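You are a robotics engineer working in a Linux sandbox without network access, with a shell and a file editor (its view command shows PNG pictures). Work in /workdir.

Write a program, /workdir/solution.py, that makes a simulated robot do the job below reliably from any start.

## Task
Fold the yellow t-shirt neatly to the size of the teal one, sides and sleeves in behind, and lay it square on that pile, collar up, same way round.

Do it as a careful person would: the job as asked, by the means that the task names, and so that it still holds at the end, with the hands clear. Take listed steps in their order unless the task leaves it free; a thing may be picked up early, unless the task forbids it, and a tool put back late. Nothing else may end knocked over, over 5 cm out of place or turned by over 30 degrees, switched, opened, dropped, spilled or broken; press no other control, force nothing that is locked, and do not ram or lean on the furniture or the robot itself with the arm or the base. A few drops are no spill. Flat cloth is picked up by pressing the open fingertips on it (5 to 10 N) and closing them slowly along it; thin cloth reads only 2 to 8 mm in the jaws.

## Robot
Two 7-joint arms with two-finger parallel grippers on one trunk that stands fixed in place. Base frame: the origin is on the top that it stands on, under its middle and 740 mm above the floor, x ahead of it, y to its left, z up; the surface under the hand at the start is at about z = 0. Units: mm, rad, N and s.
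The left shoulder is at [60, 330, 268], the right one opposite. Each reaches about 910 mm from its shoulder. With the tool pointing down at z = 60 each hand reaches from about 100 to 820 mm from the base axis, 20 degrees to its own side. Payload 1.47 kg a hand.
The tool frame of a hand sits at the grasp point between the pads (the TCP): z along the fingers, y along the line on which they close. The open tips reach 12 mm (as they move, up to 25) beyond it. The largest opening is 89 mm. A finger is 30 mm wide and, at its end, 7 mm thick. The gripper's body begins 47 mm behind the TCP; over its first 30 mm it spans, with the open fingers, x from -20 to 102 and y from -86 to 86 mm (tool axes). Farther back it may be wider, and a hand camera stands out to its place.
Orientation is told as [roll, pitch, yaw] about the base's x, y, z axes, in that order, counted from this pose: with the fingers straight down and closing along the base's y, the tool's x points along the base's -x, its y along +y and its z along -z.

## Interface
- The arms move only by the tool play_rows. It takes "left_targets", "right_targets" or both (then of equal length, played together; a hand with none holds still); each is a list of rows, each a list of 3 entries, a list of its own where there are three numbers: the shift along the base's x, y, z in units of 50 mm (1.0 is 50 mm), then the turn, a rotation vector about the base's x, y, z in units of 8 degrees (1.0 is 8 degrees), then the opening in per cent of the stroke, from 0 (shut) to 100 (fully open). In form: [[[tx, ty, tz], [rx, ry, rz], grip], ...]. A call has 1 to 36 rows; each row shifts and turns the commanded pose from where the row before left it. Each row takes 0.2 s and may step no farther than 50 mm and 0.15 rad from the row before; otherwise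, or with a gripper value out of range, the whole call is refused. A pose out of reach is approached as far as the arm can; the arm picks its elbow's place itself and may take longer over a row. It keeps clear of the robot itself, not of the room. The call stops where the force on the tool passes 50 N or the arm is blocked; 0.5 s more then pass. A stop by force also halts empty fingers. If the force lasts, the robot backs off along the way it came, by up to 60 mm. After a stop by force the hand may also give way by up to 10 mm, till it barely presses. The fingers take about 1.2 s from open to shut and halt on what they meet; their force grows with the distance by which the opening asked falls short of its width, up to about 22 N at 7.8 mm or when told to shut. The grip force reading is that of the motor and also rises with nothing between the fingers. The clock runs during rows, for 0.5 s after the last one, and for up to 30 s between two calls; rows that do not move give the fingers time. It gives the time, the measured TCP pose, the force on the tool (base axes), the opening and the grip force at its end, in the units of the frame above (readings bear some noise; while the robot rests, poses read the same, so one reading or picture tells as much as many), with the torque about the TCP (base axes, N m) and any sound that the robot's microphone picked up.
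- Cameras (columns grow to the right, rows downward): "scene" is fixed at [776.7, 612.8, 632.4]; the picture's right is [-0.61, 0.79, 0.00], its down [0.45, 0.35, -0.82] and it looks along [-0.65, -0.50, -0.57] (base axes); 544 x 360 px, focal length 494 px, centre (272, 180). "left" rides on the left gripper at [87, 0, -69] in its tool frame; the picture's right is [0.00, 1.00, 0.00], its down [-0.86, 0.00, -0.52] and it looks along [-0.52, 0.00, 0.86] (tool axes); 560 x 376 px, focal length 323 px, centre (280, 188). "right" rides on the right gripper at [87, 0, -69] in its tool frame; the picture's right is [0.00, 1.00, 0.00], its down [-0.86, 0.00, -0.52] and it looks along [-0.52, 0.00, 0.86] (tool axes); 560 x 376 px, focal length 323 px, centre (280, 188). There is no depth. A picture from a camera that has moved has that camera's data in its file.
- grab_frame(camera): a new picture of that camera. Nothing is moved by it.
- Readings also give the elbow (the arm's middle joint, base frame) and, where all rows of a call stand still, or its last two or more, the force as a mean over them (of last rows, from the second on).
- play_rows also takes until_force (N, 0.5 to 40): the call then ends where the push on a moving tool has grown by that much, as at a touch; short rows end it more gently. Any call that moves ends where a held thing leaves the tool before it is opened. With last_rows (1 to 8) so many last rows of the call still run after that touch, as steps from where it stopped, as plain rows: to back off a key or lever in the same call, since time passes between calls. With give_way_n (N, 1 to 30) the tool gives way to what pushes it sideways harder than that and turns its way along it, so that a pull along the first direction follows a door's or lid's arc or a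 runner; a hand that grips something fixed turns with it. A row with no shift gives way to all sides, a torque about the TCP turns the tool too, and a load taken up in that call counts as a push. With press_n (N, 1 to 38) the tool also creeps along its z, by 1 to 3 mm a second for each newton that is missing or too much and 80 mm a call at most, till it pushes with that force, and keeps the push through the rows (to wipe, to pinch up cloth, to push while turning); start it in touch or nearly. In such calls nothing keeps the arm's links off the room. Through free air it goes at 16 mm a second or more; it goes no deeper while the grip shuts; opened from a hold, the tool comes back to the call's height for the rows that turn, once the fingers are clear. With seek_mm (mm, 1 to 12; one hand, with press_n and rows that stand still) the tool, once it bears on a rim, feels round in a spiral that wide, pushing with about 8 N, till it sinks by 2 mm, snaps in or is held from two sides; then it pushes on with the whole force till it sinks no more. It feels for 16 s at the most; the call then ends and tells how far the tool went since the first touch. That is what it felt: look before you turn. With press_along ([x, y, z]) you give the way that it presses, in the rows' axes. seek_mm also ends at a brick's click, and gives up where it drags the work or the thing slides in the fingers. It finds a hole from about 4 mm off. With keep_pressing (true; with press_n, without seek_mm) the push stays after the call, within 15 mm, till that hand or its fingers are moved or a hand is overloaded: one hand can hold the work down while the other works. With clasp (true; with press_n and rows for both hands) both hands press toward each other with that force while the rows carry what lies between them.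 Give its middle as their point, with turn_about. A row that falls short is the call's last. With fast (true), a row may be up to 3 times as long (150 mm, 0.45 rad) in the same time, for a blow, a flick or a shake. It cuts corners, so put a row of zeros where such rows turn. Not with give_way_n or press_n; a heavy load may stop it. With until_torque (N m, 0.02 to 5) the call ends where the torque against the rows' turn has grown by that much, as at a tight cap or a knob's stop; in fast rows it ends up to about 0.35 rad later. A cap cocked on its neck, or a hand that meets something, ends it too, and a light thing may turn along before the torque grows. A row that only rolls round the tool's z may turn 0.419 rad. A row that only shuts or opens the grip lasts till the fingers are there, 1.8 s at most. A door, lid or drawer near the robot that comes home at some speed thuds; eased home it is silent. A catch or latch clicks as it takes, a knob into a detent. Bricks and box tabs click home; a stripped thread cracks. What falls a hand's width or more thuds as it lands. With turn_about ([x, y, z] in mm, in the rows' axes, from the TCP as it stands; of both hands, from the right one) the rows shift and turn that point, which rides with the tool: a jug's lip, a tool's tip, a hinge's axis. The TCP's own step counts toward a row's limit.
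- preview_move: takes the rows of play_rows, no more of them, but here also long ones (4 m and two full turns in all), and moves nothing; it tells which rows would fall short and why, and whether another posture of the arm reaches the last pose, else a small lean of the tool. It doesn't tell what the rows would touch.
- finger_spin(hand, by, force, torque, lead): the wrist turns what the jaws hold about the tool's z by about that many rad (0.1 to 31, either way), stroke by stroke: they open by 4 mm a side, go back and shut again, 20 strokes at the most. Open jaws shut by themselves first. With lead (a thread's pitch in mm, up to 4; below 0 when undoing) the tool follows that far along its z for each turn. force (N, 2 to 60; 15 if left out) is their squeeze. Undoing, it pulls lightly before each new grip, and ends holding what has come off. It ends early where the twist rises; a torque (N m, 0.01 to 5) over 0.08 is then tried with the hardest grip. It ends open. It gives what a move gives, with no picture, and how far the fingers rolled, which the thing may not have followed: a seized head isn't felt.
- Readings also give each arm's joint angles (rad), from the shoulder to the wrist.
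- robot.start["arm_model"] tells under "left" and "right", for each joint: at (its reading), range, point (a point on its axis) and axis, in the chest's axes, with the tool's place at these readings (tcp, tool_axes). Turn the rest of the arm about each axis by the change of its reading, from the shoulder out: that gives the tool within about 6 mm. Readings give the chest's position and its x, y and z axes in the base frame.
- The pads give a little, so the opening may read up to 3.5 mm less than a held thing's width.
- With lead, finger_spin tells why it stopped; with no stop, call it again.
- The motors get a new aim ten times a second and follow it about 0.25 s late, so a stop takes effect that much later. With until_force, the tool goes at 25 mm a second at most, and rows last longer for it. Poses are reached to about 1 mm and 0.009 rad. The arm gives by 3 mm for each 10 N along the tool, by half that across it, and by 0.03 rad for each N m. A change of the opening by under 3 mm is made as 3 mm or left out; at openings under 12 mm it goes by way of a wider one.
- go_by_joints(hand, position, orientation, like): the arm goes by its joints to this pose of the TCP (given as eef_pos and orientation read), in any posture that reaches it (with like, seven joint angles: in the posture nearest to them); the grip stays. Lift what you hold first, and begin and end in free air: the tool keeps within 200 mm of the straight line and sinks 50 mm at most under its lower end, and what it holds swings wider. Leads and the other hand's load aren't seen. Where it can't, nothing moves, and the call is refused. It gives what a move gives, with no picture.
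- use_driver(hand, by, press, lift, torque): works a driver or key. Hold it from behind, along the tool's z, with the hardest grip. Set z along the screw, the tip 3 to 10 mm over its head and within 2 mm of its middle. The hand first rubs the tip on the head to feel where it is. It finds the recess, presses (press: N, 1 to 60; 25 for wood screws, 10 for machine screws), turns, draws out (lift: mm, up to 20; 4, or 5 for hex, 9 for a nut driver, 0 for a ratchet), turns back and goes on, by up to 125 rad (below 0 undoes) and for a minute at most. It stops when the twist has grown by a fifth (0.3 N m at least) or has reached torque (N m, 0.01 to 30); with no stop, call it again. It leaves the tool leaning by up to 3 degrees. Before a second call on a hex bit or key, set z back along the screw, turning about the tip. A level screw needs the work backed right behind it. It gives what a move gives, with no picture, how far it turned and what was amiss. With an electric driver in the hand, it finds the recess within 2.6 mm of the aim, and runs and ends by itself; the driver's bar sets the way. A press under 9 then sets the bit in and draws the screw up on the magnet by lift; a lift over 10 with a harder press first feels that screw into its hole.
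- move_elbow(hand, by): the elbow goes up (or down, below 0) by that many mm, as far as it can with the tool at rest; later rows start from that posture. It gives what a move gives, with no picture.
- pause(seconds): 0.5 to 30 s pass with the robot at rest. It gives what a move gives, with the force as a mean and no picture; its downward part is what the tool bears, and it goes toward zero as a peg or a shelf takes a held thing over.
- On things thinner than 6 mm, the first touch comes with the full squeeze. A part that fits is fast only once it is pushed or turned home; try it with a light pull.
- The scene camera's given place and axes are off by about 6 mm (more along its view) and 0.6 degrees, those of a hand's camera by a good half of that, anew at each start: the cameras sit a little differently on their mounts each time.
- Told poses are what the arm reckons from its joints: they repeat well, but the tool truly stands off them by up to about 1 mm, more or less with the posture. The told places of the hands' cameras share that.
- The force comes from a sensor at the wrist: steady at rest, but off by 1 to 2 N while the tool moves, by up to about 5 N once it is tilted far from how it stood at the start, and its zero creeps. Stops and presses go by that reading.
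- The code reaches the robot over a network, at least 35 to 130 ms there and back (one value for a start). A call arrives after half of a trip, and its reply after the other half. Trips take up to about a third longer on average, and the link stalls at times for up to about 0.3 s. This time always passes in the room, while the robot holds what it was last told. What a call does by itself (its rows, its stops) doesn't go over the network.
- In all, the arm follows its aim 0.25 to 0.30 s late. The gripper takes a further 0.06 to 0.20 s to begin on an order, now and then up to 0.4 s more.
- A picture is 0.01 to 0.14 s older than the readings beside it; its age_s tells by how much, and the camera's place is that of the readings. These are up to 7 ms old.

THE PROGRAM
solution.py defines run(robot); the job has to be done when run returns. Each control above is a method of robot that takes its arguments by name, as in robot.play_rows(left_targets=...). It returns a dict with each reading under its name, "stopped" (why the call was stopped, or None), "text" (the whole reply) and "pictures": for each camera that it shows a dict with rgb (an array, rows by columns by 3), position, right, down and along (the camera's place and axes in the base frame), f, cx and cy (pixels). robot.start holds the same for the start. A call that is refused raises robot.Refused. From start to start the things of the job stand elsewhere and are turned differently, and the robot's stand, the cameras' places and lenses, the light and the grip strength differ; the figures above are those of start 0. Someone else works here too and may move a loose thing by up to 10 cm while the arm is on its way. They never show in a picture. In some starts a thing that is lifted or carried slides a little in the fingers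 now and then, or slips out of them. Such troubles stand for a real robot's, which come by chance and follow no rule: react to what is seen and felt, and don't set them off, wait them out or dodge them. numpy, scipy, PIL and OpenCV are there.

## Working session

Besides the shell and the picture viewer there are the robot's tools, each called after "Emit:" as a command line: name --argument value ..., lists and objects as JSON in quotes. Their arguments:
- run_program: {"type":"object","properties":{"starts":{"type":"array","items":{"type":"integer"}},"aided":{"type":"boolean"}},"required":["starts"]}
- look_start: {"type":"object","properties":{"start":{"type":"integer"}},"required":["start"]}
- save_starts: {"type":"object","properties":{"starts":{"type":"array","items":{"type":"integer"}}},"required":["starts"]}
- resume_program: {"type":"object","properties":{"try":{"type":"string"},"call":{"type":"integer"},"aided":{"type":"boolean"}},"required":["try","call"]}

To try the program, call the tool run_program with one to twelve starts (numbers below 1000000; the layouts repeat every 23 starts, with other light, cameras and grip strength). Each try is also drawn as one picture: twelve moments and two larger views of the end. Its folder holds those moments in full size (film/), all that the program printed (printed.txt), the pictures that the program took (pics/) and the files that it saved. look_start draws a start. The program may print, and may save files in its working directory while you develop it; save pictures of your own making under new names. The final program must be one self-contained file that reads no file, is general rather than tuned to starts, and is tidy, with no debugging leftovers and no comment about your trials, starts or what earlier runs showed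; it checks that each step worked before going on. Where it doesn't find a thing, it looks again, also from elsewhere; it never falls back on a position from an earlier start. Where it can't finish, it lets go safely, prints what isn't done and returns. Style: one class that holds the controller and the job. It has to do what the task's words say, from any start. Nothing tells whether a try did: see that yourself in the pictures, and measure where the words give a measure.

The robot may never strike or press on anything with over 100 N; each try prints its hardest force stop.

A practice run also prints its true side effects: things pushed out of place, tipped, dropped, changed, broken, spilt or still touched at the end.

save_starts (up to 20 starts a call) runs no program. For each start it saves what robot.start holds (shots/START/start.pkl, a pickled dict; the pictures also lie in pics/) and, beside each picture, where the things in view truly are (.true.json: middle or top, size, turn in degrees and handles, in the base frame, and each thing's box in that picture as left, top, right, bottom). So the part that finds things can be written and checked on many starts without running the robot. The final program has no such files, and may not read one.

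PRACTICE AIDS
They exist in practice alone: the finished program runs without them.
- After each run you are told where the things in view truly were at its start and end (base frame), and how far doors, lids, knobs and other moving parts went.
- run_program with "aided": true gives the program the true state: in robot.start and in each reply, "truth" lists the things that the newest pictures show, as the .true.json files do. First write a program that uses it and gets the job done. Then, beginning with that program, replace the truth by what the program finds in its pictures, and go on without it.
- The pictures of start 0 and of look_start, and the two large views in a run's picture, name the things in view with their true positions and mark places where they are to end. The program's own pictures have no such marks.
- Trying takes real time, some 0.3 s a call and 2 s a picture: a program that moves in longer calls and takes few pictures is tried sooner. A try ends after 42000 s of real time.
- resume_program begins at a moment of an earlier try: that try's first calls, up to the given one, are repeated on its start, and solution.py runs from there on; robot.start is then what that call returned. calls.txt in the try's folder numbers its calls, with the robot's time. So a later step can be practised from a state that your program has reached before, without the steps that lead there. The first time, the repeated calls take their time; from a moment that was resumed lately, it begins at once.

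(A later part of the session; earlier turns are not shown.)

```bash
cd /workdir/runs; grep -nE "NOTE|STOP|  pile |legs|push |drag_pile|edges|stackplan" 015_start318/log.txt | cut -c1-260 | awk '!seen[substr($0,index($0,":"))]++' | head -n 80; ls 015_start318 | head -n 100 | tr '\n' ' '
```

```text
10:  pile (352+226j) yaw 84 size (185+225j) true ([349.0, 222.0, 31.0], 83.0)
11:  edges [(0, 742.0), (90, 474.0)]
13:  pile (353+226j) yaw 84 size (185+225j) true ([349.0, 222.0, 31.0], 83.0)
18:  legs (353+226j)/84 -> (360-580j)/80 cost 33 via left (187+112j)/84 0.1s
19:  legs (353+226j)/84 -> (280-580j)/80 cost 33 via left (232+143j)/84 0.1s
20:  legs (353+226j)/84 -> (440-580j)/80 cost 38 via left (218+124j)/50 0.1s
21:  legs (353+226j)/84 -> (200-580j)/80 cost 42 via left (230+71j)/119 0.1s
22:  legs (353+226j)/84 -> (420-580j)/160 cost 37 via left (226+113j)/119 0.1s
23:  legs (353+226j)/84 -> (360-580j)/140 cost 36 via left (226+113j)/119 0.1s
25:  #27 [116|37.8] <genexpr>/slide/drag_pile n=13 L[353, 226, 114] F[0, 0, 0] w88.9/0 R[259, -568, 324] F[0, 0, 0] w88.9/0
26:  #28 [120|39.0] <genexpr>/slide/drag_pile n=3 L[354, 226, 59] F[0, 0, 0] w88.9/0
27:  #29 [127|40.5] move_pile/<genexpr>/slide/drag_pile/press n=4 L[353, 226, 50] F[-1, 1, 4] w88.9/0
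28:  #30 [136|41.9] move_pile/<genexpr>/slide/drag_pile/press n=4 L[354, 226, 48] F[-3, 2, 8] w89.3/0
29:  #31 [153|44.4] <genexpr>/slide/drag_pile n=9 L[188, 112, 48] F[3, 2, 8] w89.3/1
30:  #32 [159|45.5] <genexpr>/slide/drag_pile n=2 L[187, 112, 122] F[0, 0, 0] w88.9/0
32:  pile (193+113j) yaw 84 size (185+225j) true ([186.0, 110.0, 31.0], 83.0)
33:  legs (193+113j)/84 -> (360-580j)/80 cost 23 via right (360-580j)/80 0.1s
35:  #39 [213|62.7] <genexpr>/slide/drag_pile n=22 L[259, 568, 323] F[0, 0, 0] w88.9/0 R[193, 114, 114] F[0, 0, 0] w88.9/0
36:  #40 [217|64.0] <genexpr>/slide/drag_pile n=3 R[194, 114, 58] F[0, 0, 0] w88.9/0
37:  #41 [223|65.4] move_pile/<genexpr>/slide/drag_pile/press n=4 R[194, 113, 50] F[0, 0, 4] w88.9/0
38:  #42 [232|66.8] move_pile/<genexpr>/slide/drag_pile/press n=4 R[194, 114, 48] F[0, -1, 7] w89.3/0
39:  #43 [246|68.7] <genexpr>/slide/drag_pile n=29 R[229, -13, 47] F[-1, 2, 9] w90.1/3
40:  #44 [255|70.0] <genexpr>/slide/drag_pile n=2 R[227, -16, 123] F[0, 0, 1] w88.9/0
44:  pile (360-580j) yaw 80 size (185+225j) true ([219.0, -9.0, 31.0], 83.0)
47:NOTE 1 spread score=-1732.0 hems=[0.0, 0.0] sleeves=[0.0, 0.0] front=0.0 misfit=inf ends=[] at (556-242j) 48
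65:NOTE 2 drawn score=432.71 ends=[(357.97+271.99j), (530.49-124.84j)]
84:NOTE 3 drawn score=401.33 ends=[(361.39+277.8j), (373.99-123.33j)]
102:NOTE 4 drawn score=421.73 ends=[(342.03+268.65j), (412.58-147.14j)]
125:NOTE 5 spread score=300.0 hems=[0.0, 0.0] sleeves=[0.0, 0.0] front=0.0 misfit=inf ends=[(520.96+230.43j), (591.37-170.84j)] at (434+54j) -3
134:  #192 [3912|304.8] <genexpr>/lay_out/lay_out n=1 L[553, 256, 505] F[1, -2, 0] w5.3/27 R[688, 70, 496] F[-1, 3, -2] w4.2/6 STOP stopped in row 1 (right hand): the force on the tool changed by as much as was asked; the commanded pose now l
135:  #194 [4072|309.6] <genexpr>/lay_out/lay_out n=20 L[223, -51, 70] F[0, -7, 16] w5.3/28 R[366, -200, 49] F[-1, 0, 0] w4.2/6 STOP stopped in row 20 (left hand): the force on the tool passed its limit at 70 N (the readings are from after the
136:NOTE 6 hitch stopped in row 20 (left hand): the force on the tool passed its limit at 70 N (the readings are from after the stop); the commanded pose is now the measured one 
145:  pile (360-580j) yaw 80 size (185+225j) true ([207.0, -24.0, 31.0], 80.0)
149:NOTE 7 spread score=-1560.0 hems=[0.0, 0.0] sleeves=[0.0, 0.0] front=0.0 misfit=inf ends=[] at (231+185j) -89
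167:NOTE 8 drawn score=465.65 ends=[(345.34+281.78j), (504.38-155.87j)]
190:NOTE 9 spread score=328.0 hems=[0.0, 0.0] sleeves=[0.0, 0.0] front=0.0 misfit=inf ends=[(463.03+256.69j), (617.83-166.67j)] at (409-173j) 68
194:  #286 [5992|451.5] lay_out/take/take n=4 L[476, 276, 43] F[0, 0, 0] w50.5/0 R[235, 40, 59] F[0, 0, 3] w62.7/0 STOP stopped in row 4 (right hand): the force on the tool passed its limit at 59 N (the readings are from after the
195:NOTE 10 hitch stopped in row 4 (right hand): the force on the tool passed its limit at 59 N (the readings are from after the stop); the commanded pose is now the measured one 
204:  pile (360-580j) yaw 80 size (185+225j) true ([206.0, -24.0, 31.0], 80.0)
208:NOTE 11 spread score=-512.0 hems=[0.0, 0.0] sleeves=[0.0, 0.0] front=0.0 misfit=inf ends=[] at (410-165j) 67
226:NOTE 12 drawn score=473.17 ends=[(507.82+278j), (393.34-181.11j)]
248:NOTE 13 spread score=644.0 hems=[0.0, 1.0] sleeves=[1.0, 1.0] front=1.0 misfit=151.68 ends=[(609.95+210.04j), (530.71-241.75j)] at (358-147j) 36
269:NOTE 14 spread score=248.0 hems=[0.0, 0.0] sleeves=[0.0, 0.0] front=0.0 misfit=inf ends=[(498.85+240.33j), (641.42-149.76j)] at (726+180j) -163
273:  #411 [8156|642.1] lay_out/take/take n=4 L[334, -47, 63] F[0, 0, 0] w50.2/0 R[674, -83, 65] F[0, 0, 0] w50.2/0 STOP stopped in row 3 (left hand): the force on the tool passed its limit at 67 N (the readings are from after the 
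274:NOTE 15 hitch stopped in row 3 (left hand): the force on the tool passed its limit at 67 N (the readings are from after the stop); the commanded pose is now the measured one 
288:NOTE 16 spread score=-292.0 hems=[0.0, 0.0] sleeves=[0.0, 0.0] front=0.0 misfit=inf ends=[] at (715+189j) -162
306:NOTE 17 drawn score=473.75 ends=[(501.12+265.04j), (418.19-201.4j)]
315:  #473 [8985|735.3] <genexpr>/lay_out/lay_out n=1 L[276, 273, 415] F[-1, -2, 0] w3.0/11 R[194, -185, 416] F[0, 3, 0] w2.3/28 STOP stopped in row 1 (right hand): the force on the tool changed by as much as was asked; the commanded pose now l
326:NOTE 18 spread score=816.0 hems=[1.0, 1.0] sleeves=[1.0, 1.0] front=0.0 misfit=88.53 ends=[(610.62+209.53j), (531.4-240.79j)] at (704-23j) 169
342:  pile (360-580j) yaw 80 size (185+225j) true ([168.0, 15.0, 31.0], 81.0)
345:NOTE 19 spread score=624.0 hems=[1.0, 1.0] sleeves=[0.0, 1.0] front=0.0 misfit=48.03 ends=[(266.97+150.5j), (221.87-119.79j)] at (649-0j) 177
363:  pile (360-580j) yaw 80 size (185+225j) true ([166.0, 4.0, 32.0], 82.0)
366:NOTE 20 spread score=380.0 hems=[0.0, 1.0] sleeves=[0.0, 1.0] front=0.0 misfit=104.12 ends=[(222.55+119.1j), (266.6-149.79j)] at (574+94j) -162
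383:  pile (360-580j) yaw 80 size (185+225j) true ([170.0, -5.0, 31.0], 74.0)
386:NOTE 21 spread score=488.0 hems=[0.0, 1.0] sleeves=[0.0, 1.0] front=0.0 misfit=88.26 ends=[(652.65+39.61j), (486.14-249.27j)] at (395-273j) 59
390:  #590 [11316|928.2] lay_out/take/take n=4 L[257, -44, 63] F[-1, 0, 0] w50.2/0 R[458, -264, 61] F[0, 0, 0] w49.8/0 STOP stopped in row 3 (left hand): the force on the tool passed its limit at 50 N (the readings are from after the 
391:NOTE 22 hitch stopped in row 3 (left hand): the force on the tool passed its limit at 50 N (the readings are from after the stop); the commanded pose is now the measured one 
403:NOTE 23 spread score=-80.0 hems=[0.0, 0.0] sleeves=[0.0, 0.0] front=0.0 misfit=inf ends=[] at (693-4j) -156
421:NOTE 24 drawn score=506.39 ends=[(511.01+275.66j), (309.63-188.96j)]
431:  #649 [12130|1015.8] <genexpr>/lay_out/lay_out n=1 L[353, 307, 415] F[-2, -1, 0] w2.7/27 R[108, -117, 416] F[1, 2, 0] w2.3/28 STOP stopped in row 1 (left hand): the force on the tool changed by as much as was asked; the commanded pose now li
441:NOTE 25 spread score=608.0 hems=[1.0, 0.0] sleeves=[1.0, 1.0] front=0.0 misfit=215.07 ends=[(645.72+132.33j), (404.14-284.17j)] at (437+152j) -73
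445:  #674 [12378|1050.7] lay_out/take/take n=4 L[642, 143, 52] F[-2, 0, -1] w50.2/0 R[249, -30, 63] F[0, -3, 5] w50.5/2 STOP stopped in row 4 (right hand): the force on the tool passed its limit at 53 N (the readings are from after the
446:NOTE 26 hitch stopped in row 4 (right hand): the force on the tool passed its limit at 53 N (the readings are from after the stop); the commanded pose is now the measured one 
480:NOTE 27 end 
calls.txt film film.png log.txt note01.png note02.png note03.png note04.png note05.png note06.png note07.png note08.png note09.png note10.png note11.png note12.png note13.png note14.png note15.png note16.png note17.png note18.png note19.png note20.png note21.png note22.png note23.png note24.png note25.png note26.png note27.png pics printed.txt scene068_held.jpg scene070_held.jpg scene073_free.jpg scene097_held.jpg scene099_held.jpg scene102_free.jpg scene127_held.jpg scene129_held.jpg scene132_free.jpg scene156_held.jpg scene158_held.jpg scene160_held.jpg scene163_free.jpg scene191_held.jpg scene193_held.jpg scene226_held.jpg scene228_held.jpg scene231_free.jpg scene255_held.jpg scene257_held.jpg scene259_held.jpg scene262_free.jpg scene318_held.jpg scene320_held.jpg scene323_free.jpg scene346_held.jpg scene348_held.jpg scene350_held.jpg scene353_free.jpg scene382_held.jpg scene384_held.jpg scene386_held.jpg scene389_free.jpg scene444_held.jpg scene446_held.jpg scene449_free.jpg scene472_held.jpg scene474_held.jpg scene476_held.jpg scene479_free.jpg scene507_held.jpg scene510_free.jpg scene537_held.jpg scene540_free.jpg scene564_held.jpg scene566_held.jpg scene568_held.jpg scene571_free.jpg scene619_held.jpg scene621_held.jpg scene624_free.jpg scene648_held.jpg scene650_held.jpg scene652_held.jpg scene655_free.jpg solution.py view01.npz view02.npz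 view03.npz view04.npz view05.npz view06.npz view07.npz view08.npz view09.npz view10.npz view11.npz 
```

```bash
cd /workdir/runs; sed -n 38,46p 015_start318/calls.txt | cut -c1-400; sed -n 505,512p 015_start321/calls.txt | cut -c1-400; grep -nE "NOTE|STOP|legs|push |stackplan|preview" 015_start321/log.txt | cut -c1-240 | head -n 90
```

```text
38 57.5 s preview_move
39 62.7 s play_rows
40 64.0 s play_rows
41 65.4 s play_rows
42 66.8 s play_rows
43 68.7 s play_rows
44 70.0 s play_rows
45 70.1 s preview_move
46 74.7 s play_rows
505 834.4 s play_rows
506 835.8 s go_by_joints
507 835.9 s preview_move
508 839.3 s play_rows
509 845.0 s play_rows
510 847.1 s play_rows
511 848.4 s play_rows
512 849.3 s play_rows
14:  legs (283+268j)/90 -> (280-580j)/90 cost 92 via left (371+248j)/124 0.1s
15:  legs (283+268j)/90 -> (360-580j)/90 cost 91 via left (436+139j)/90 0.1s
16:  legs (283+268j)/90 -> (200-580j)/90 cost 90 via left (310+306j)/159 0.1s
17:  legs (283+268j)/90 -> (120-580j)/90 cost 88 via left (345+328j)/159 0.1s
18:  legs (283+268j)/90 -> (260-740j)/90 cost 81 via left (355+323j)/124 0.1s
19:  legs (283+268j)/90 -> (340-780j)/100 cost 94 via left (332+344j)/124 0.1s
20:  legs (283+268j)/90 -> (260-740j)/90 cost 81 via left (355+323j)/124 0.1s
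29:  legs (352+316j)/121 -> (260-740j)/90 cost 93 via left (373+211j)/121 0.1s
39:  legs (372+214j)/123 -> (260-740j)/90 cost 85 via left (345+337j)/123 0.1s
43:NOTE 1 spread score=-1564.0 hems=[0.0, 0.0] sleeves=[0.0, 0.0] front=0.0 misfit=inf ends=[] at (589+25j) -168
59:  legs (373+214j)/122 -> (280-580j)/90 cost 161 via left (348+337j)/122 0.1s
60:  legs (373+214j)/122 -> (360-580j)/90 cost 149 via left (327+330j)/122 0.1s
61:  legs (373+214j)/122 -> (200-580j)/90 cost 162 via left (248+132j)/-135 0.1s
62:  legs (373+214j)/122 -> (120-580j)/90 cost 144 via left (249+185j)/-135 0.1s
63:  legs (373+214j)/122 -> (380+440j)/90 cost 15 via left (380+440j)/90 0.1s
64:  legs (373+214j)/122 -> (260+440j)/90 cost 15 via left (260+440j)/90 0.1s
65:  legs (373+214j)/122 -> (120-580j)/90 cost 144 via left (249+185j)/-135 0.1s
74:  legs (250+188j)/-142 -> (120-580j)/90 cost 135 via left (299+143j)/-142 0.1s
84:  legs (307+146j)/-143 -> (120-580j)/90 cost 134 via left (266+200j)/-143 0.1s
95:  legs (268+196j)/-143 -> (120-580j)/90 cost 138 via left (299+136j)/-143 0.1s
98:NOTE 2 drawn score=434.04 ends=[(364.1-413.9j), (181.32-20.23j)]
114:NOTE 3 drawn score=490.26 ends=[(452.3+278.57j), (420.51-210.67j)]
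133:  legs (269+196j)/-143 -> (280-700j)/90 cost 136 via left (219+137j)/-177 0.1s
134:  legs (269+196j)/-143 -> (360-700j)/90 cost 123 via left (247+176j)/148 0.1s
135:  legs (269+196j)/-143 -> (200-700j)/90 cost 132 via left (183+131j)/-143 0.1s
136:  legs (269+196j)/-143 -> (120-700j)/90 cost 123 via left (348-67j)/-143 0.1s
137:  legs (269+196j)/-143 -> (260-760j)/140 cost 72 via right (260-760j)/140 0.1s
138:  legs (269+196j)/-143 -> (200-800j)/130 cost 73 via left (295+108j)/-143 0.1s
139:  legs (269+196j)/-143 -> (260-760j)/140 cost 72 via right (260-760j)/140 0.1s
150:NOTE 4 spread score=440.0 hems=[0.0, 0.0] sleeves=[1.0, 1.0] front=0.0 misfit=148.89 ends=[(150.44-78.03j), (149.92-552.8j)] at (319-311j) -174
168:NOTE 5 spread score=468.0 hems=[1.0, 0.0] sleeves=[1.0, 1.0] front=0.0 misfit=157.13 ends=[(142.16-90.87j), (-20.79-537.63j)] at (154-523j) 108
171:  #206 preview nexpr>/lay_out/lay_out/plan_take/approach/feasible: right hand would fall short: row 15 (row 15: the arm would meet the robot's body; short by 29.0 mm and 0.0 rad; another posture of the arm reaches the last pose)
172:  #207 preview nexpr>/lay_out/lay_out/plan_take/approach/feasible: right hand would fall short: row 15 (row 15: the arm would meet the robot's body; short by 20.0 mm and 0.087 rad; another posture of the arm reaches the last pose)
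173:  #208 preview nexpr>/lay_out/lay_out/plan_take/approach/feasible: right hand would fall short: row 15 (row 15: the arm would meet the robot's body; short by 29.0 mm and 0.0 rad; another posture of the arm reaches the last pose)
174:  #209 preview nexpr>/lay_out/lay_out/plan_take/approach/feasible: right hand would fall short: row 15 (row 15: the arm would meet the robot's body; short by 20.0 mm and 0.087 rad; another posture of the arm reaches the last pose)
176:  #210 preview nexpr>/lay_out/lay_out/plan_take/approach/feasible: left hand would fall short: row 10, 11, 12, 13 (row 10: the arm would meet the other arm; short by 39.0 mm and 0.087 rad; another posture of the arm reaches the last pos
177:  #211 preview nexpr>/lay_out/lay_out/plan_take/approach/feasible: left hand would fall short: row 11 (row 11: the arm would meet the other arm; short by 77.0 mm and 0.087 rad; another posture of the arm reaches the last pose)
178:  #212 preview nexpr>/lay_out/lay_out/plan_take/approach/feasible: left hand would fall short: row 10, 11, 12, 13 (row 10: the arm would meet the other arm; short by 39.0 mm and 0.087 rad; another posture of the arm reaches the last pos
179:  #213 preview nexpr>/lay_out/lay_out/plan_take/approach/feasible: left hand would fall short: row 11 (row 11: the arm would meet the other arm; short by 77.0 mm and 0.087 rad; another posture of the arm reaches the last pose)
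181:  #214 preview nexpr>/lay_out/lay_out/plan_take/approach/feasible: left hand would fall short: row 15 (row 15: the arm would meet the other arm; short by 18.0 mm and 0.0 rad; another posture of the arm reaches the last pose)
183:  #215 preview nexpr>/lay_out/lay_out/plan_take/approach/feasible: left hand would fall short: row 15 (row 15: the arm would meet the other arm; short by 22.0 mm and 0.0 rad; another posture of the arm reaches the last pose)
185:  #216 preview nexpr>/lay_out/lay_out/plan_take/approach/feasible: left hand would fall short: row 15 (row 15: the arm would meet the other arm; short by 19.0 mm and 0.0 rad; another posture of the arm reaches the last pose)
187:  #217 preview nexpr>/lay_out/lay_out/plan_take/approach/feasible: left hand would fall short: row 15 (row 15: the arm would meet the other arm; short by 24.0 mm and 0.0 rad; another posture of the arm reaches the last pose)
190:  #218 preview nexpr>/lay_out/lay_out/plan_take/approach/feasible: left hand would fall short: row 16 (row 16: the arm would meet the robot's body; short by 18.0 mm and 0.0 rad; another posture of the arm reaches the last pose)
191:  #219 preview nexpr>/lay_out/lay_out/plan_take/approach/feasible: left hand would fall short: row 15 (row 15: the arm would meet the robot's body; short by 13.0 mm and 0.07 rad; another posture of the arm reaches the last pose)
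192:  #220 preview nexpr>/lay_out/lay_out/plan_take/approach/feasible: left hand would fall short: row 15 (row 15: the arm would meet the robot's body; short by 4.0 mm and 0.0 rad; another posture of the arm reaches the last pose)
193:  #221 preview nexpr>/lay_out/lay_out/plan_take/approach/feasible: left hand would fall short: row 15 (row 15: the arm would meet the robot's body; short by 13.0 mm and 0.017 rad; another posture of the arm reaches the last pose)
195:  #222 preview nexpr>/lay_out/lay_out/plan_take/approach/feasible: left hand would fall short: row 10, 11, 12, 13 (row 10: the arm would meet the other arm; short by 29.0 mm and 0.07 rad; another posture of the arm reaches the last pose
196:  #223 preview nexpr>/lay_out/lay_out/plan_take/approach/feasible: left hand would fall short: row 11 (row 11: the arm would meet the other arm; short by 47.0 mm and 0.07 rad; another posture of the arm reaches the last pose)
197:  #224 preview nexpr>/lay_out/lay_out/plan_take/approach/feasible: left hand would fall short: row 10, 11, 12, 13 (row 10: the arm would meet the other arm; short by 29.0 mm and 0.07 rad; another posture of the arm reaches the last pose
198:  #225 preview nexpr>/lay_out/lay_out/plan_take/approach/feasible: left hand would fall short: row 11 (row 11: the arm would meet the other arm; short by 47.0 mm and 0.07 rad; another posture of the arm reaches the last pose)
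200:  #226 preview nexpr>/lay_out/lay_out/plan_take/approach/feasible: left hand would fall short: row 13 (row 13: the arm would meet the other arm; short by 156.0 mm and 0.157 rad; another posture of the arm reaches the last pose)
202:  #227 preview nexpr>/lay_out/lay_out/plan_take/approach/feasible: left hand would fall short: row 13 (row 13: the arm would meet the other arm; short by 159.0 mm and 0.0 rad; another posture of the arm reaches the last pose)
214:NOTE 6 hitch the left hand fell short 
230:NOTE 7 drawn score=503.88 ends=[(377.66+288j), (260.2-202j)]
249:NOTE 8 spread score=628.0 hems=[1.0, 0.0] sleeves=[1.0, 1.0] front=1.0 misfit=182.71 ends=[(150.2-70.63j), (150.97-559.97j)] at (374-446j) 142
269:NOTE 9 spread score=824.0 hems=[1.0, 1.0] sleeves=[1.0, 1.0] front=0.0 misfit=134.7 ends=[(120.48-80.02j), (120.02-548.65j)] at (-25-315j) 0
287:NOTE 10 spread score=952.0 hems=[1.0, 1.0] sleeves=[0.0, 1.0] front=1.0 misfit=13.73 ends=[(417.62+184.41j), (150.65+88.99j)] at (406-259j) 109
306:NOTE 11 spread score=756.0 hems=[1.0, 1.0] sleeves=[0.0, 0.0] front=0.0 misfit=7.43 ends=[(148.7+142.36j), (147.35-142.12j)] at (566+14j) -179
322:NOTE 12 fold folds=[1.0] misfit=3.47 box=[289.89, 373.47] at (567+10j) 180
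338:NOTE 13 fold folds=[1.0, -1.0] misfit=5.39 box=[186.44, 393.38] at (560+64j) -172
340:NOTE 14 hitch the fold is out of reach 
349:NOTE 15 fold folds=[1.0, -1.0] misfit=5.22 box=[187.37, 383.44] at (568+62j) -173
351:NOTE 16 hitch the fold is out of reach 
361:NOTE 17 fold folds=[1.0, -1.0] misfit=5.35 box=[187.02, 383.72] at (568+61j) -173
375:NOTE 18 fold folds=[1.0, -1.0, 0.0] misfit=7.67 box=[194.43, 158.99] at (590+82j) -163
377:  legs (268-746j)/142 -> (380-240j)/90 cost 22 via right (380-240j)/90 0.1s
378:  legs (268-746j)/142 -> (380+260j)/90 cost 50 via right (300-182j)/-149 0.1s
379:  legs (268-746j)/142 -> (360+240j)/110 cost 50 via right (296-264j)/-149 0.1s
380:  legs (268-746j)/142 -> (360-240j)/60 cost 30 via right (271-734j)/108 0.1s
381:  legs (268-746j)/142 -> (380-240j)/90 cost 22 via right (380-240j)/90 0.1s
382:  legs (268-746j)/142 -> (360-240j)/60 cost 30 via right (271-734j)/108 0.1s
383:  legs (268-746j)/142 -> (380-240j)/90 cost 22 via right (380-240j)/90 0.1s
394:  stackplan {'left': [((404+98j), 60, None), ((498+127j), 172, None), ((371-20j), 249, None), ((245-168j), 249, None), ((253-168j), 219, None), ((397-168j), 114, None), ((434-168j), 76, None), ((442-168j), 64, None)], 'right': [((448-40
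410:NOTE 19 pile low=[-3.03, -1.67] high=[11.03, 4.1] printed=(-5.21+54.74j) size=(193.96+223.93j) turn=5.02 fill=0.93 at (372-240j) 0
412:  legs (372-240j)/90 -> (283+268j)/90 cost 18 via right (283+268j)/90 0.1s
416:  #509 [11299|845.0] slide/push_pile/push_pile n=32 R[304, 122, 27] F[-1, -2, 3] w89.5/2 STOP stopped in row 26 (right hand): the force on the tool passed its limit at 50 N (the readings are from after th
417:NOTE 20 hitch stopped in row 26 (right hand): the force on the tool passed its limit at 50 N (the readings are from after the stop); the commanded pose is now the measured one 
421:  #512 [11384|849.3] let_go/park n=3 R[307, 122, 90] F[-1, 0, 0] w44.4/0 STOP stopped in row 2 (right hand): the held thing left the tool; the commanded pose is now the measured one
430:  legs (372-240j)/90 -> (283+268j)/90 cost 18 via right (283+268j)/90 0.1s
434:  push True ['right'] [372.-240.j 283.+268.j] [90. 90.]
438:  legs (303+279j)/92 -> (283+268j)/90 cost 11 via left (284+272j)/90 0.1s
443:  push True ['left'] [303.+279.j 284.+272.j] [92. 90.]
```

```bash
cd /workdir/runs; grep -nE "NOTE|STOP|legs|push |stackplan|preview|joints" 015_start300/log.txt | cut -c1-240 | head -n 90
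```

```text
14:  #24 [98|30.3] joints right [-0.1, -0.7, -0.5, 2.3, -0.3, 1.5, 0.4] -> [-0.9, -0.6, 0.0, 2.3, -0.0, 1.4, 0.0] None
15:  #25 [102|31.8] joints left [-0.2, -0.7, -0.5, 2.3, -0.3, 1.5, 0.3] -> [-0.9, -0.6, 0.0, 2.3, 0.0, 1.4, -0.0] None
16:  legs (373+276j)/97 -> (380-580j)/100 cost 81 via left (369+333j)/132 0.1s
17:  legs (373+276j)/97 -> (300-580j)/100 cost 86 via left (343+311j)/166 0.1s
18:  legs (373+276j)/97 -> (220-580j)/100 cost 73 via left (387+302j)/166 0.1s
19:  legs (373+276j)/97 -> (140-580j)/100 cost 63 via left (372+197j)/-160 0.1s
20:  legs (373+276j)/97 -> (240-740j)/40 cost 67 via right (240-740j)/40 0.1s
21:  legs (373+276j)/97 -> (300-740j)/50 cost 72 via right (300-740j)/50 0.1s
22:  legs (373+276j)/97 -> (140-580j)/100 cost 63 via left (372+197j)/-160 0.1s
30:  legs (374+206j)/-175 -> (140-580j)/100 cost 58 via left (318+203j)/-140 0.1s
32:  #37 [204|53.9] joints left [-0.4, -0.6, -0.3, 2.3, -0.2, 1.5, 0.2] -> [-0.9, -0.6, 0.0, 2.3, 0.0, 1.4, -0.0] None
40:  legs (331+205j)/-150 -> (140-580j)/100 cost 54 via left (375+154j)/-150 0.1s
42:  #49 [270|71.0] joints left [-0.5, -0.6, -0.2, 2.3, -0.1, 1.4, 0.2] -> [-0.9, -0.6, 0.0, 2.3, 0.0, 1.4, 0.0] None
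51:  legs (372+156j)/-149 -> (140-580j)/100 cost 49 via right (140-580j)/100 0.0s
63:NOTE 1 spread score=-1772.0 hems=[0.0, 0.0] sleeves=[0.0, 0.0] front=0.0 misfit=inf ends=[] at (612-68j) -176
79:NOTE 2 drawn score=452.12 ends=[(433.9-282.07j), (314.48+154j)]
95:NOTE 3 drawn score=494.95 ends=[(436.8+264.27j), (363.84-225.28j)]
112:  #147 [2700|239.4] joints left [-0.3, -0.6, -0.4, 2.3, -0.2, 1.5, 0.2] -> [-0.9, -0.6, 0.0, 2.3, 0.0, 1.4, -0.0] None
113:NOTE 4 spread score=336.0 hems=[1.0, 1.0] sleeves=[1.0, 0.0] front=0.0 misfit=168.74 ends=[(278+361.1j), (112.8-90.73j)] at (-48+58j) 25
129:  #169 [3320|284.5] joints left [-1.3, -0.6, 0.3, 2.3, 0.2, 1.4, -0.2] -> [-0.9, -0.6, 0.0, 2.3, 0.0, 1.4, -0.0] None
130:  #170 [3324|285.6] joints right [-1.2, -0.6, 0.2, 2.3, 0.1, 1.4, -0.1] -> [-0.9, -0.6, 0.0, 2.3, 0.0, 1.4, -0.0] None
131:NOTE 5 spread score=860.0 hems=[1.0, 1.0] sleeves=[0.0, 0.0] front=1.0 misfit=10.49 ends=[(182.19-72.7j), (446.33-168.19j)] at (494+262j) -114
148:  #193 [4109|336.6] joints left [0.9, -1.4, -0.8, 2.2, -0.9, 2.1, 1.0] -> [-0.9, -0.6, 0.0, 2.3, -0.0, 1.4, 0.0] None
149:  #194 [4116|338.8] joints right [0.2, -0.9, -0.7, 2.3, -0.5, 1.6, 0.6] -> [-0.9, -0.6, 0.0, 2.3, 0.0, 1.4, -0.0] None
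150:NOTE 6 spread score=908.0 hems=[1.0, 1.0] sleeves=[0.0, 1.0] front=0.0 misfit=11.46 ends=[(162.9+141.77j), (165.35-141.28j)] at (563+50j) -173
167:  #219 [4816|390.5] joints left [0.1, -0.8, -0.7, 2.3, -0.5, 1.6, 0.5] -> [-0.9, -0.6, -0.0, 2.3, 0.0, 1.4, -0.0] None
168:  #220 [4824|393.0] joints right [0.7, -1.2, -0.8, 2.2, -0.8, 1.9, 0.9] -> [-0.9, -0.6, 0.0, 2.3, 0.0, 1.4, -0.0] None
169:NOTE 7 spread score=1036.0 hems=[1.0, 1.0] sleeves=[0.0, 1.0] front=0.0 misfit=14.73 ends=[(164.4+141.27j), (164.75-141.08j)] at (566+66j) -173
184:  #247 [5362|437.9] joints left [0.3, -0.9, -0.7, 2.2, -0.6, 1.6, 0.6] -> [-0.9, -0.6, 0.0, 2.3, 0.0, 1.4, -0.0] None
185:NOTE 8 fold folds=[] misfit=141.45 box=[424.48, 337.58] at (638-201j) -162
187:NOTE 9 spread score=12.0 hems=[0.0, 0.0] sleeves=[0.0, 0.0] front=0.0 misfit=inf ends=[] at (776-176j) -164
203:NOTE 10 drawn score=465.41 ends=[(434.9-282.37j), (466.08+182j)]
216:NOTE 11 hitch the left hand fell short 
222:  #291 [6922|517.9] joints right [0.9, -1.4, -0.7, 2.2, -0.9, 2.1, 1.1] -> [-0.9, -0.6, 0.0, 2.3, 0.0, 1.4, -0.0] None
227:NOTE 12 spread score=608.0 hems=[0.0, 1.0] sleeves=[1.0, 1.0] front=0.0 misfit=119.03 ends=[(307.9+270.8j), (82.56-121.14j)] at (435+87j) -165
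230:  #300 preview nexpr>/lay_out/lay_out/plan_take/approach/feasible: left hand would fall short: row 17 (row 17: the arm would meet the robot's body; short by 6.0 mm and 0.0 rad; no clear posture reaches the last pose from here; it does w
231:  #301 preview nexpr>/lay_out/lay_out/plan_take/approach/feasible: left hand would fall short: row 13 (row 13: joint 4, 7 at its end (1 is at the shoulder); short by 136.0 mm and 0.698 rad; another posture of the arm reaches the last po
233:  #302 preview nexpr>/lay_out/lay_out/plan_take/approach/feasible: right hand would fall short: row 14 (row 14: the arm would meet the robot's body; short by 6.0 mm and 0.0 rad; no clear posture reaches the last pose from here; it does 
234:  #303 preview nexpr>/lay_out/lay_out/plan_take/approach/feasible: right hand would fall short: row 17 (row 17: the arm would meet the robot's body; short by 6.0 mm and 0.0 rad; no clear posture reaches the last pose from here; it does 
250:  #328 [7632|573.3] joints left [0.2, -0.9, -0.7, 2.3, -0.5, 1.6, 0.6] -> [-0.9, -0.6, 0.0, 2.3, 0.0, 1.4, -0.0] None
251:NOTE 13 spread score=904.0 hems=[1.0, 1.0] sleeves=[1.0, 1.0] front=1.0 misfit=74.76 ends=[(206.6+471.44j), (124.56+9.36j)] at (48+265j) -11
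269:  #354 [8151|623.9] joints right [0.2, -0.8, -0.7, 2.3, -0.5, 1.6, 0.5] -> [-0.9, -0.6, 0.0, 2.3, 0.0, 1.4, 0.0] None
270:  #355 [8157|626.5] joints left [-0.0, -0.7, -0.6, 2.3, -0.4, 1.5, 0.4] -> [-0.9, -0.6, -0.0, 2.3, 0.0, 1.4, -0.0] None
271:NOTE 14 spread score=1020.0 hems=[1.0, 1.0] sleeves=[1.0, 1.0] front=0.0 misfit=6.44 ends=[(163.07+140.93j), (162.9-140.27j)] at (582-35j) 175
285:  #379 [8391|662.6] joints left [-0.4, -0.6, -0.3, 2.3, -0.2, 1.4, 0.2] -> [-0.9, -0.6, 0.0, 2.3, 0.0, 1.4, 0.0] None
286:NOTE 15 fold folds=[1.0] misfit=9.84 box=[301.72, 425.88] at (576-28j) 175
301:  #403 [8776|704.5] joints right [0.6, -1.2, -0.8, 2.2, -0.8, 1.9, 0.9] -> [-0.9, -0.6, 0.0, 2.3, 0.0, 1.4, -0.0] None
302:NOTE 16 fold folds=[1.0, -1.0] misfit=5.9 box=[200.92, 414.49] at (578+11j) 180
316:  #424 [9114|739.8] joints left [-0.6, -0.6, -0.2, 2.3, -0.1, 1.4, 0.1] -> [-0.9, -0.6, 0.0, 2.3, 0.0, 1.4, 0.0] None
317:NOTE 17 fold folds=[1.0, -1.0, 0.0] misfit=6.89 box=[205.6, 199.47] at (591+14j) -176
319:  legs (148-568j)/101 -> (420+240j)/90 cost 49 via right (204-125j)/-156 0.1s
320:  legs (148-568j)/101 -> (440-220j)/90 cost 21 via right (440-220j)/90 0.1s
321:  legs (148-568j)/101 -> (420-280j)/100 cost 16 via right (420-280j)/100 0.1s
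322:  legs (148-568j)/101 -> (400-240j)/70 cost 25 via right (227-520j)/101 0.1s
323:  legs (148-568j)/101 -> (440-220j)/90 cost 21 via right (440-220j)/90 0.1s
324:  legs (148-568j)/101 -> (420-280j)/100 cost 16 via right (420-280j)/100 0.1s
325:  legs (148-568j)/101 -> (440-220j)/90 cost 21 via right (440-220j)/90 0.1s
334:  #436 [9189|760.7] joints right [-0.4, -0.6, -0.3, 2.3, -0.2, 1.4, 0.2] -> [-0.9, -0.6, 0.0, 2.3, -0.0, 1.4, 0.0] None
335:  #437 preview /plan_stack/plan_stack/plan_take/approach/feasible: left hand would fall short: row 12, 13 (row 12: the arm is stretched; short by 26.0 mm and 0.07 rad; no clear posture reaches the last pose from here; it does with the t
336:  stackplan {'left': [((407+80j), 60, None), ((505+87j), 178, None), ((403-29j), 255, None), ((300-145j), 255, None), ((308-145j), 225, None), ((459-145j), 114, np.float64(0.21)), ((496-145j), 76, np.float64(0.3)), ((504-145j), 64, np.f
350:NOTE 18 hitch the left hand fell short 
358:  #464 [10086|804.1] joints left [-2.7, 1.0, 2.4, 2.2, -0.6, 1.7, 0.7] -> [-0.9, -0.6, 0.0, 2.3, 0.0, 1.4, 0.0] None
361:NOTE 19 pile low=[-3.65, -8.82] high=[7.16, 2.82] printed=(5.65+50.93j) size=(202.31+238.18j) turn=1.48 fill=0.92 at (430-223j) 0
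363:  legs (430-223j)/90 -> (373+277j)/97 cost 19 via right (373+277j)/97 0.1s
367:  push True ['right'] [430.-223.j 373.+277.j] [90. 97.]
372:  #479 [10285|834.8] joints right [-0.4, -0.6, -0.3, 2.3, -0.2, 1.5, 0.2] -> [-0.9, -0.6, 0.0, 2.3, -0.0, 1.4, 0.0] None
```

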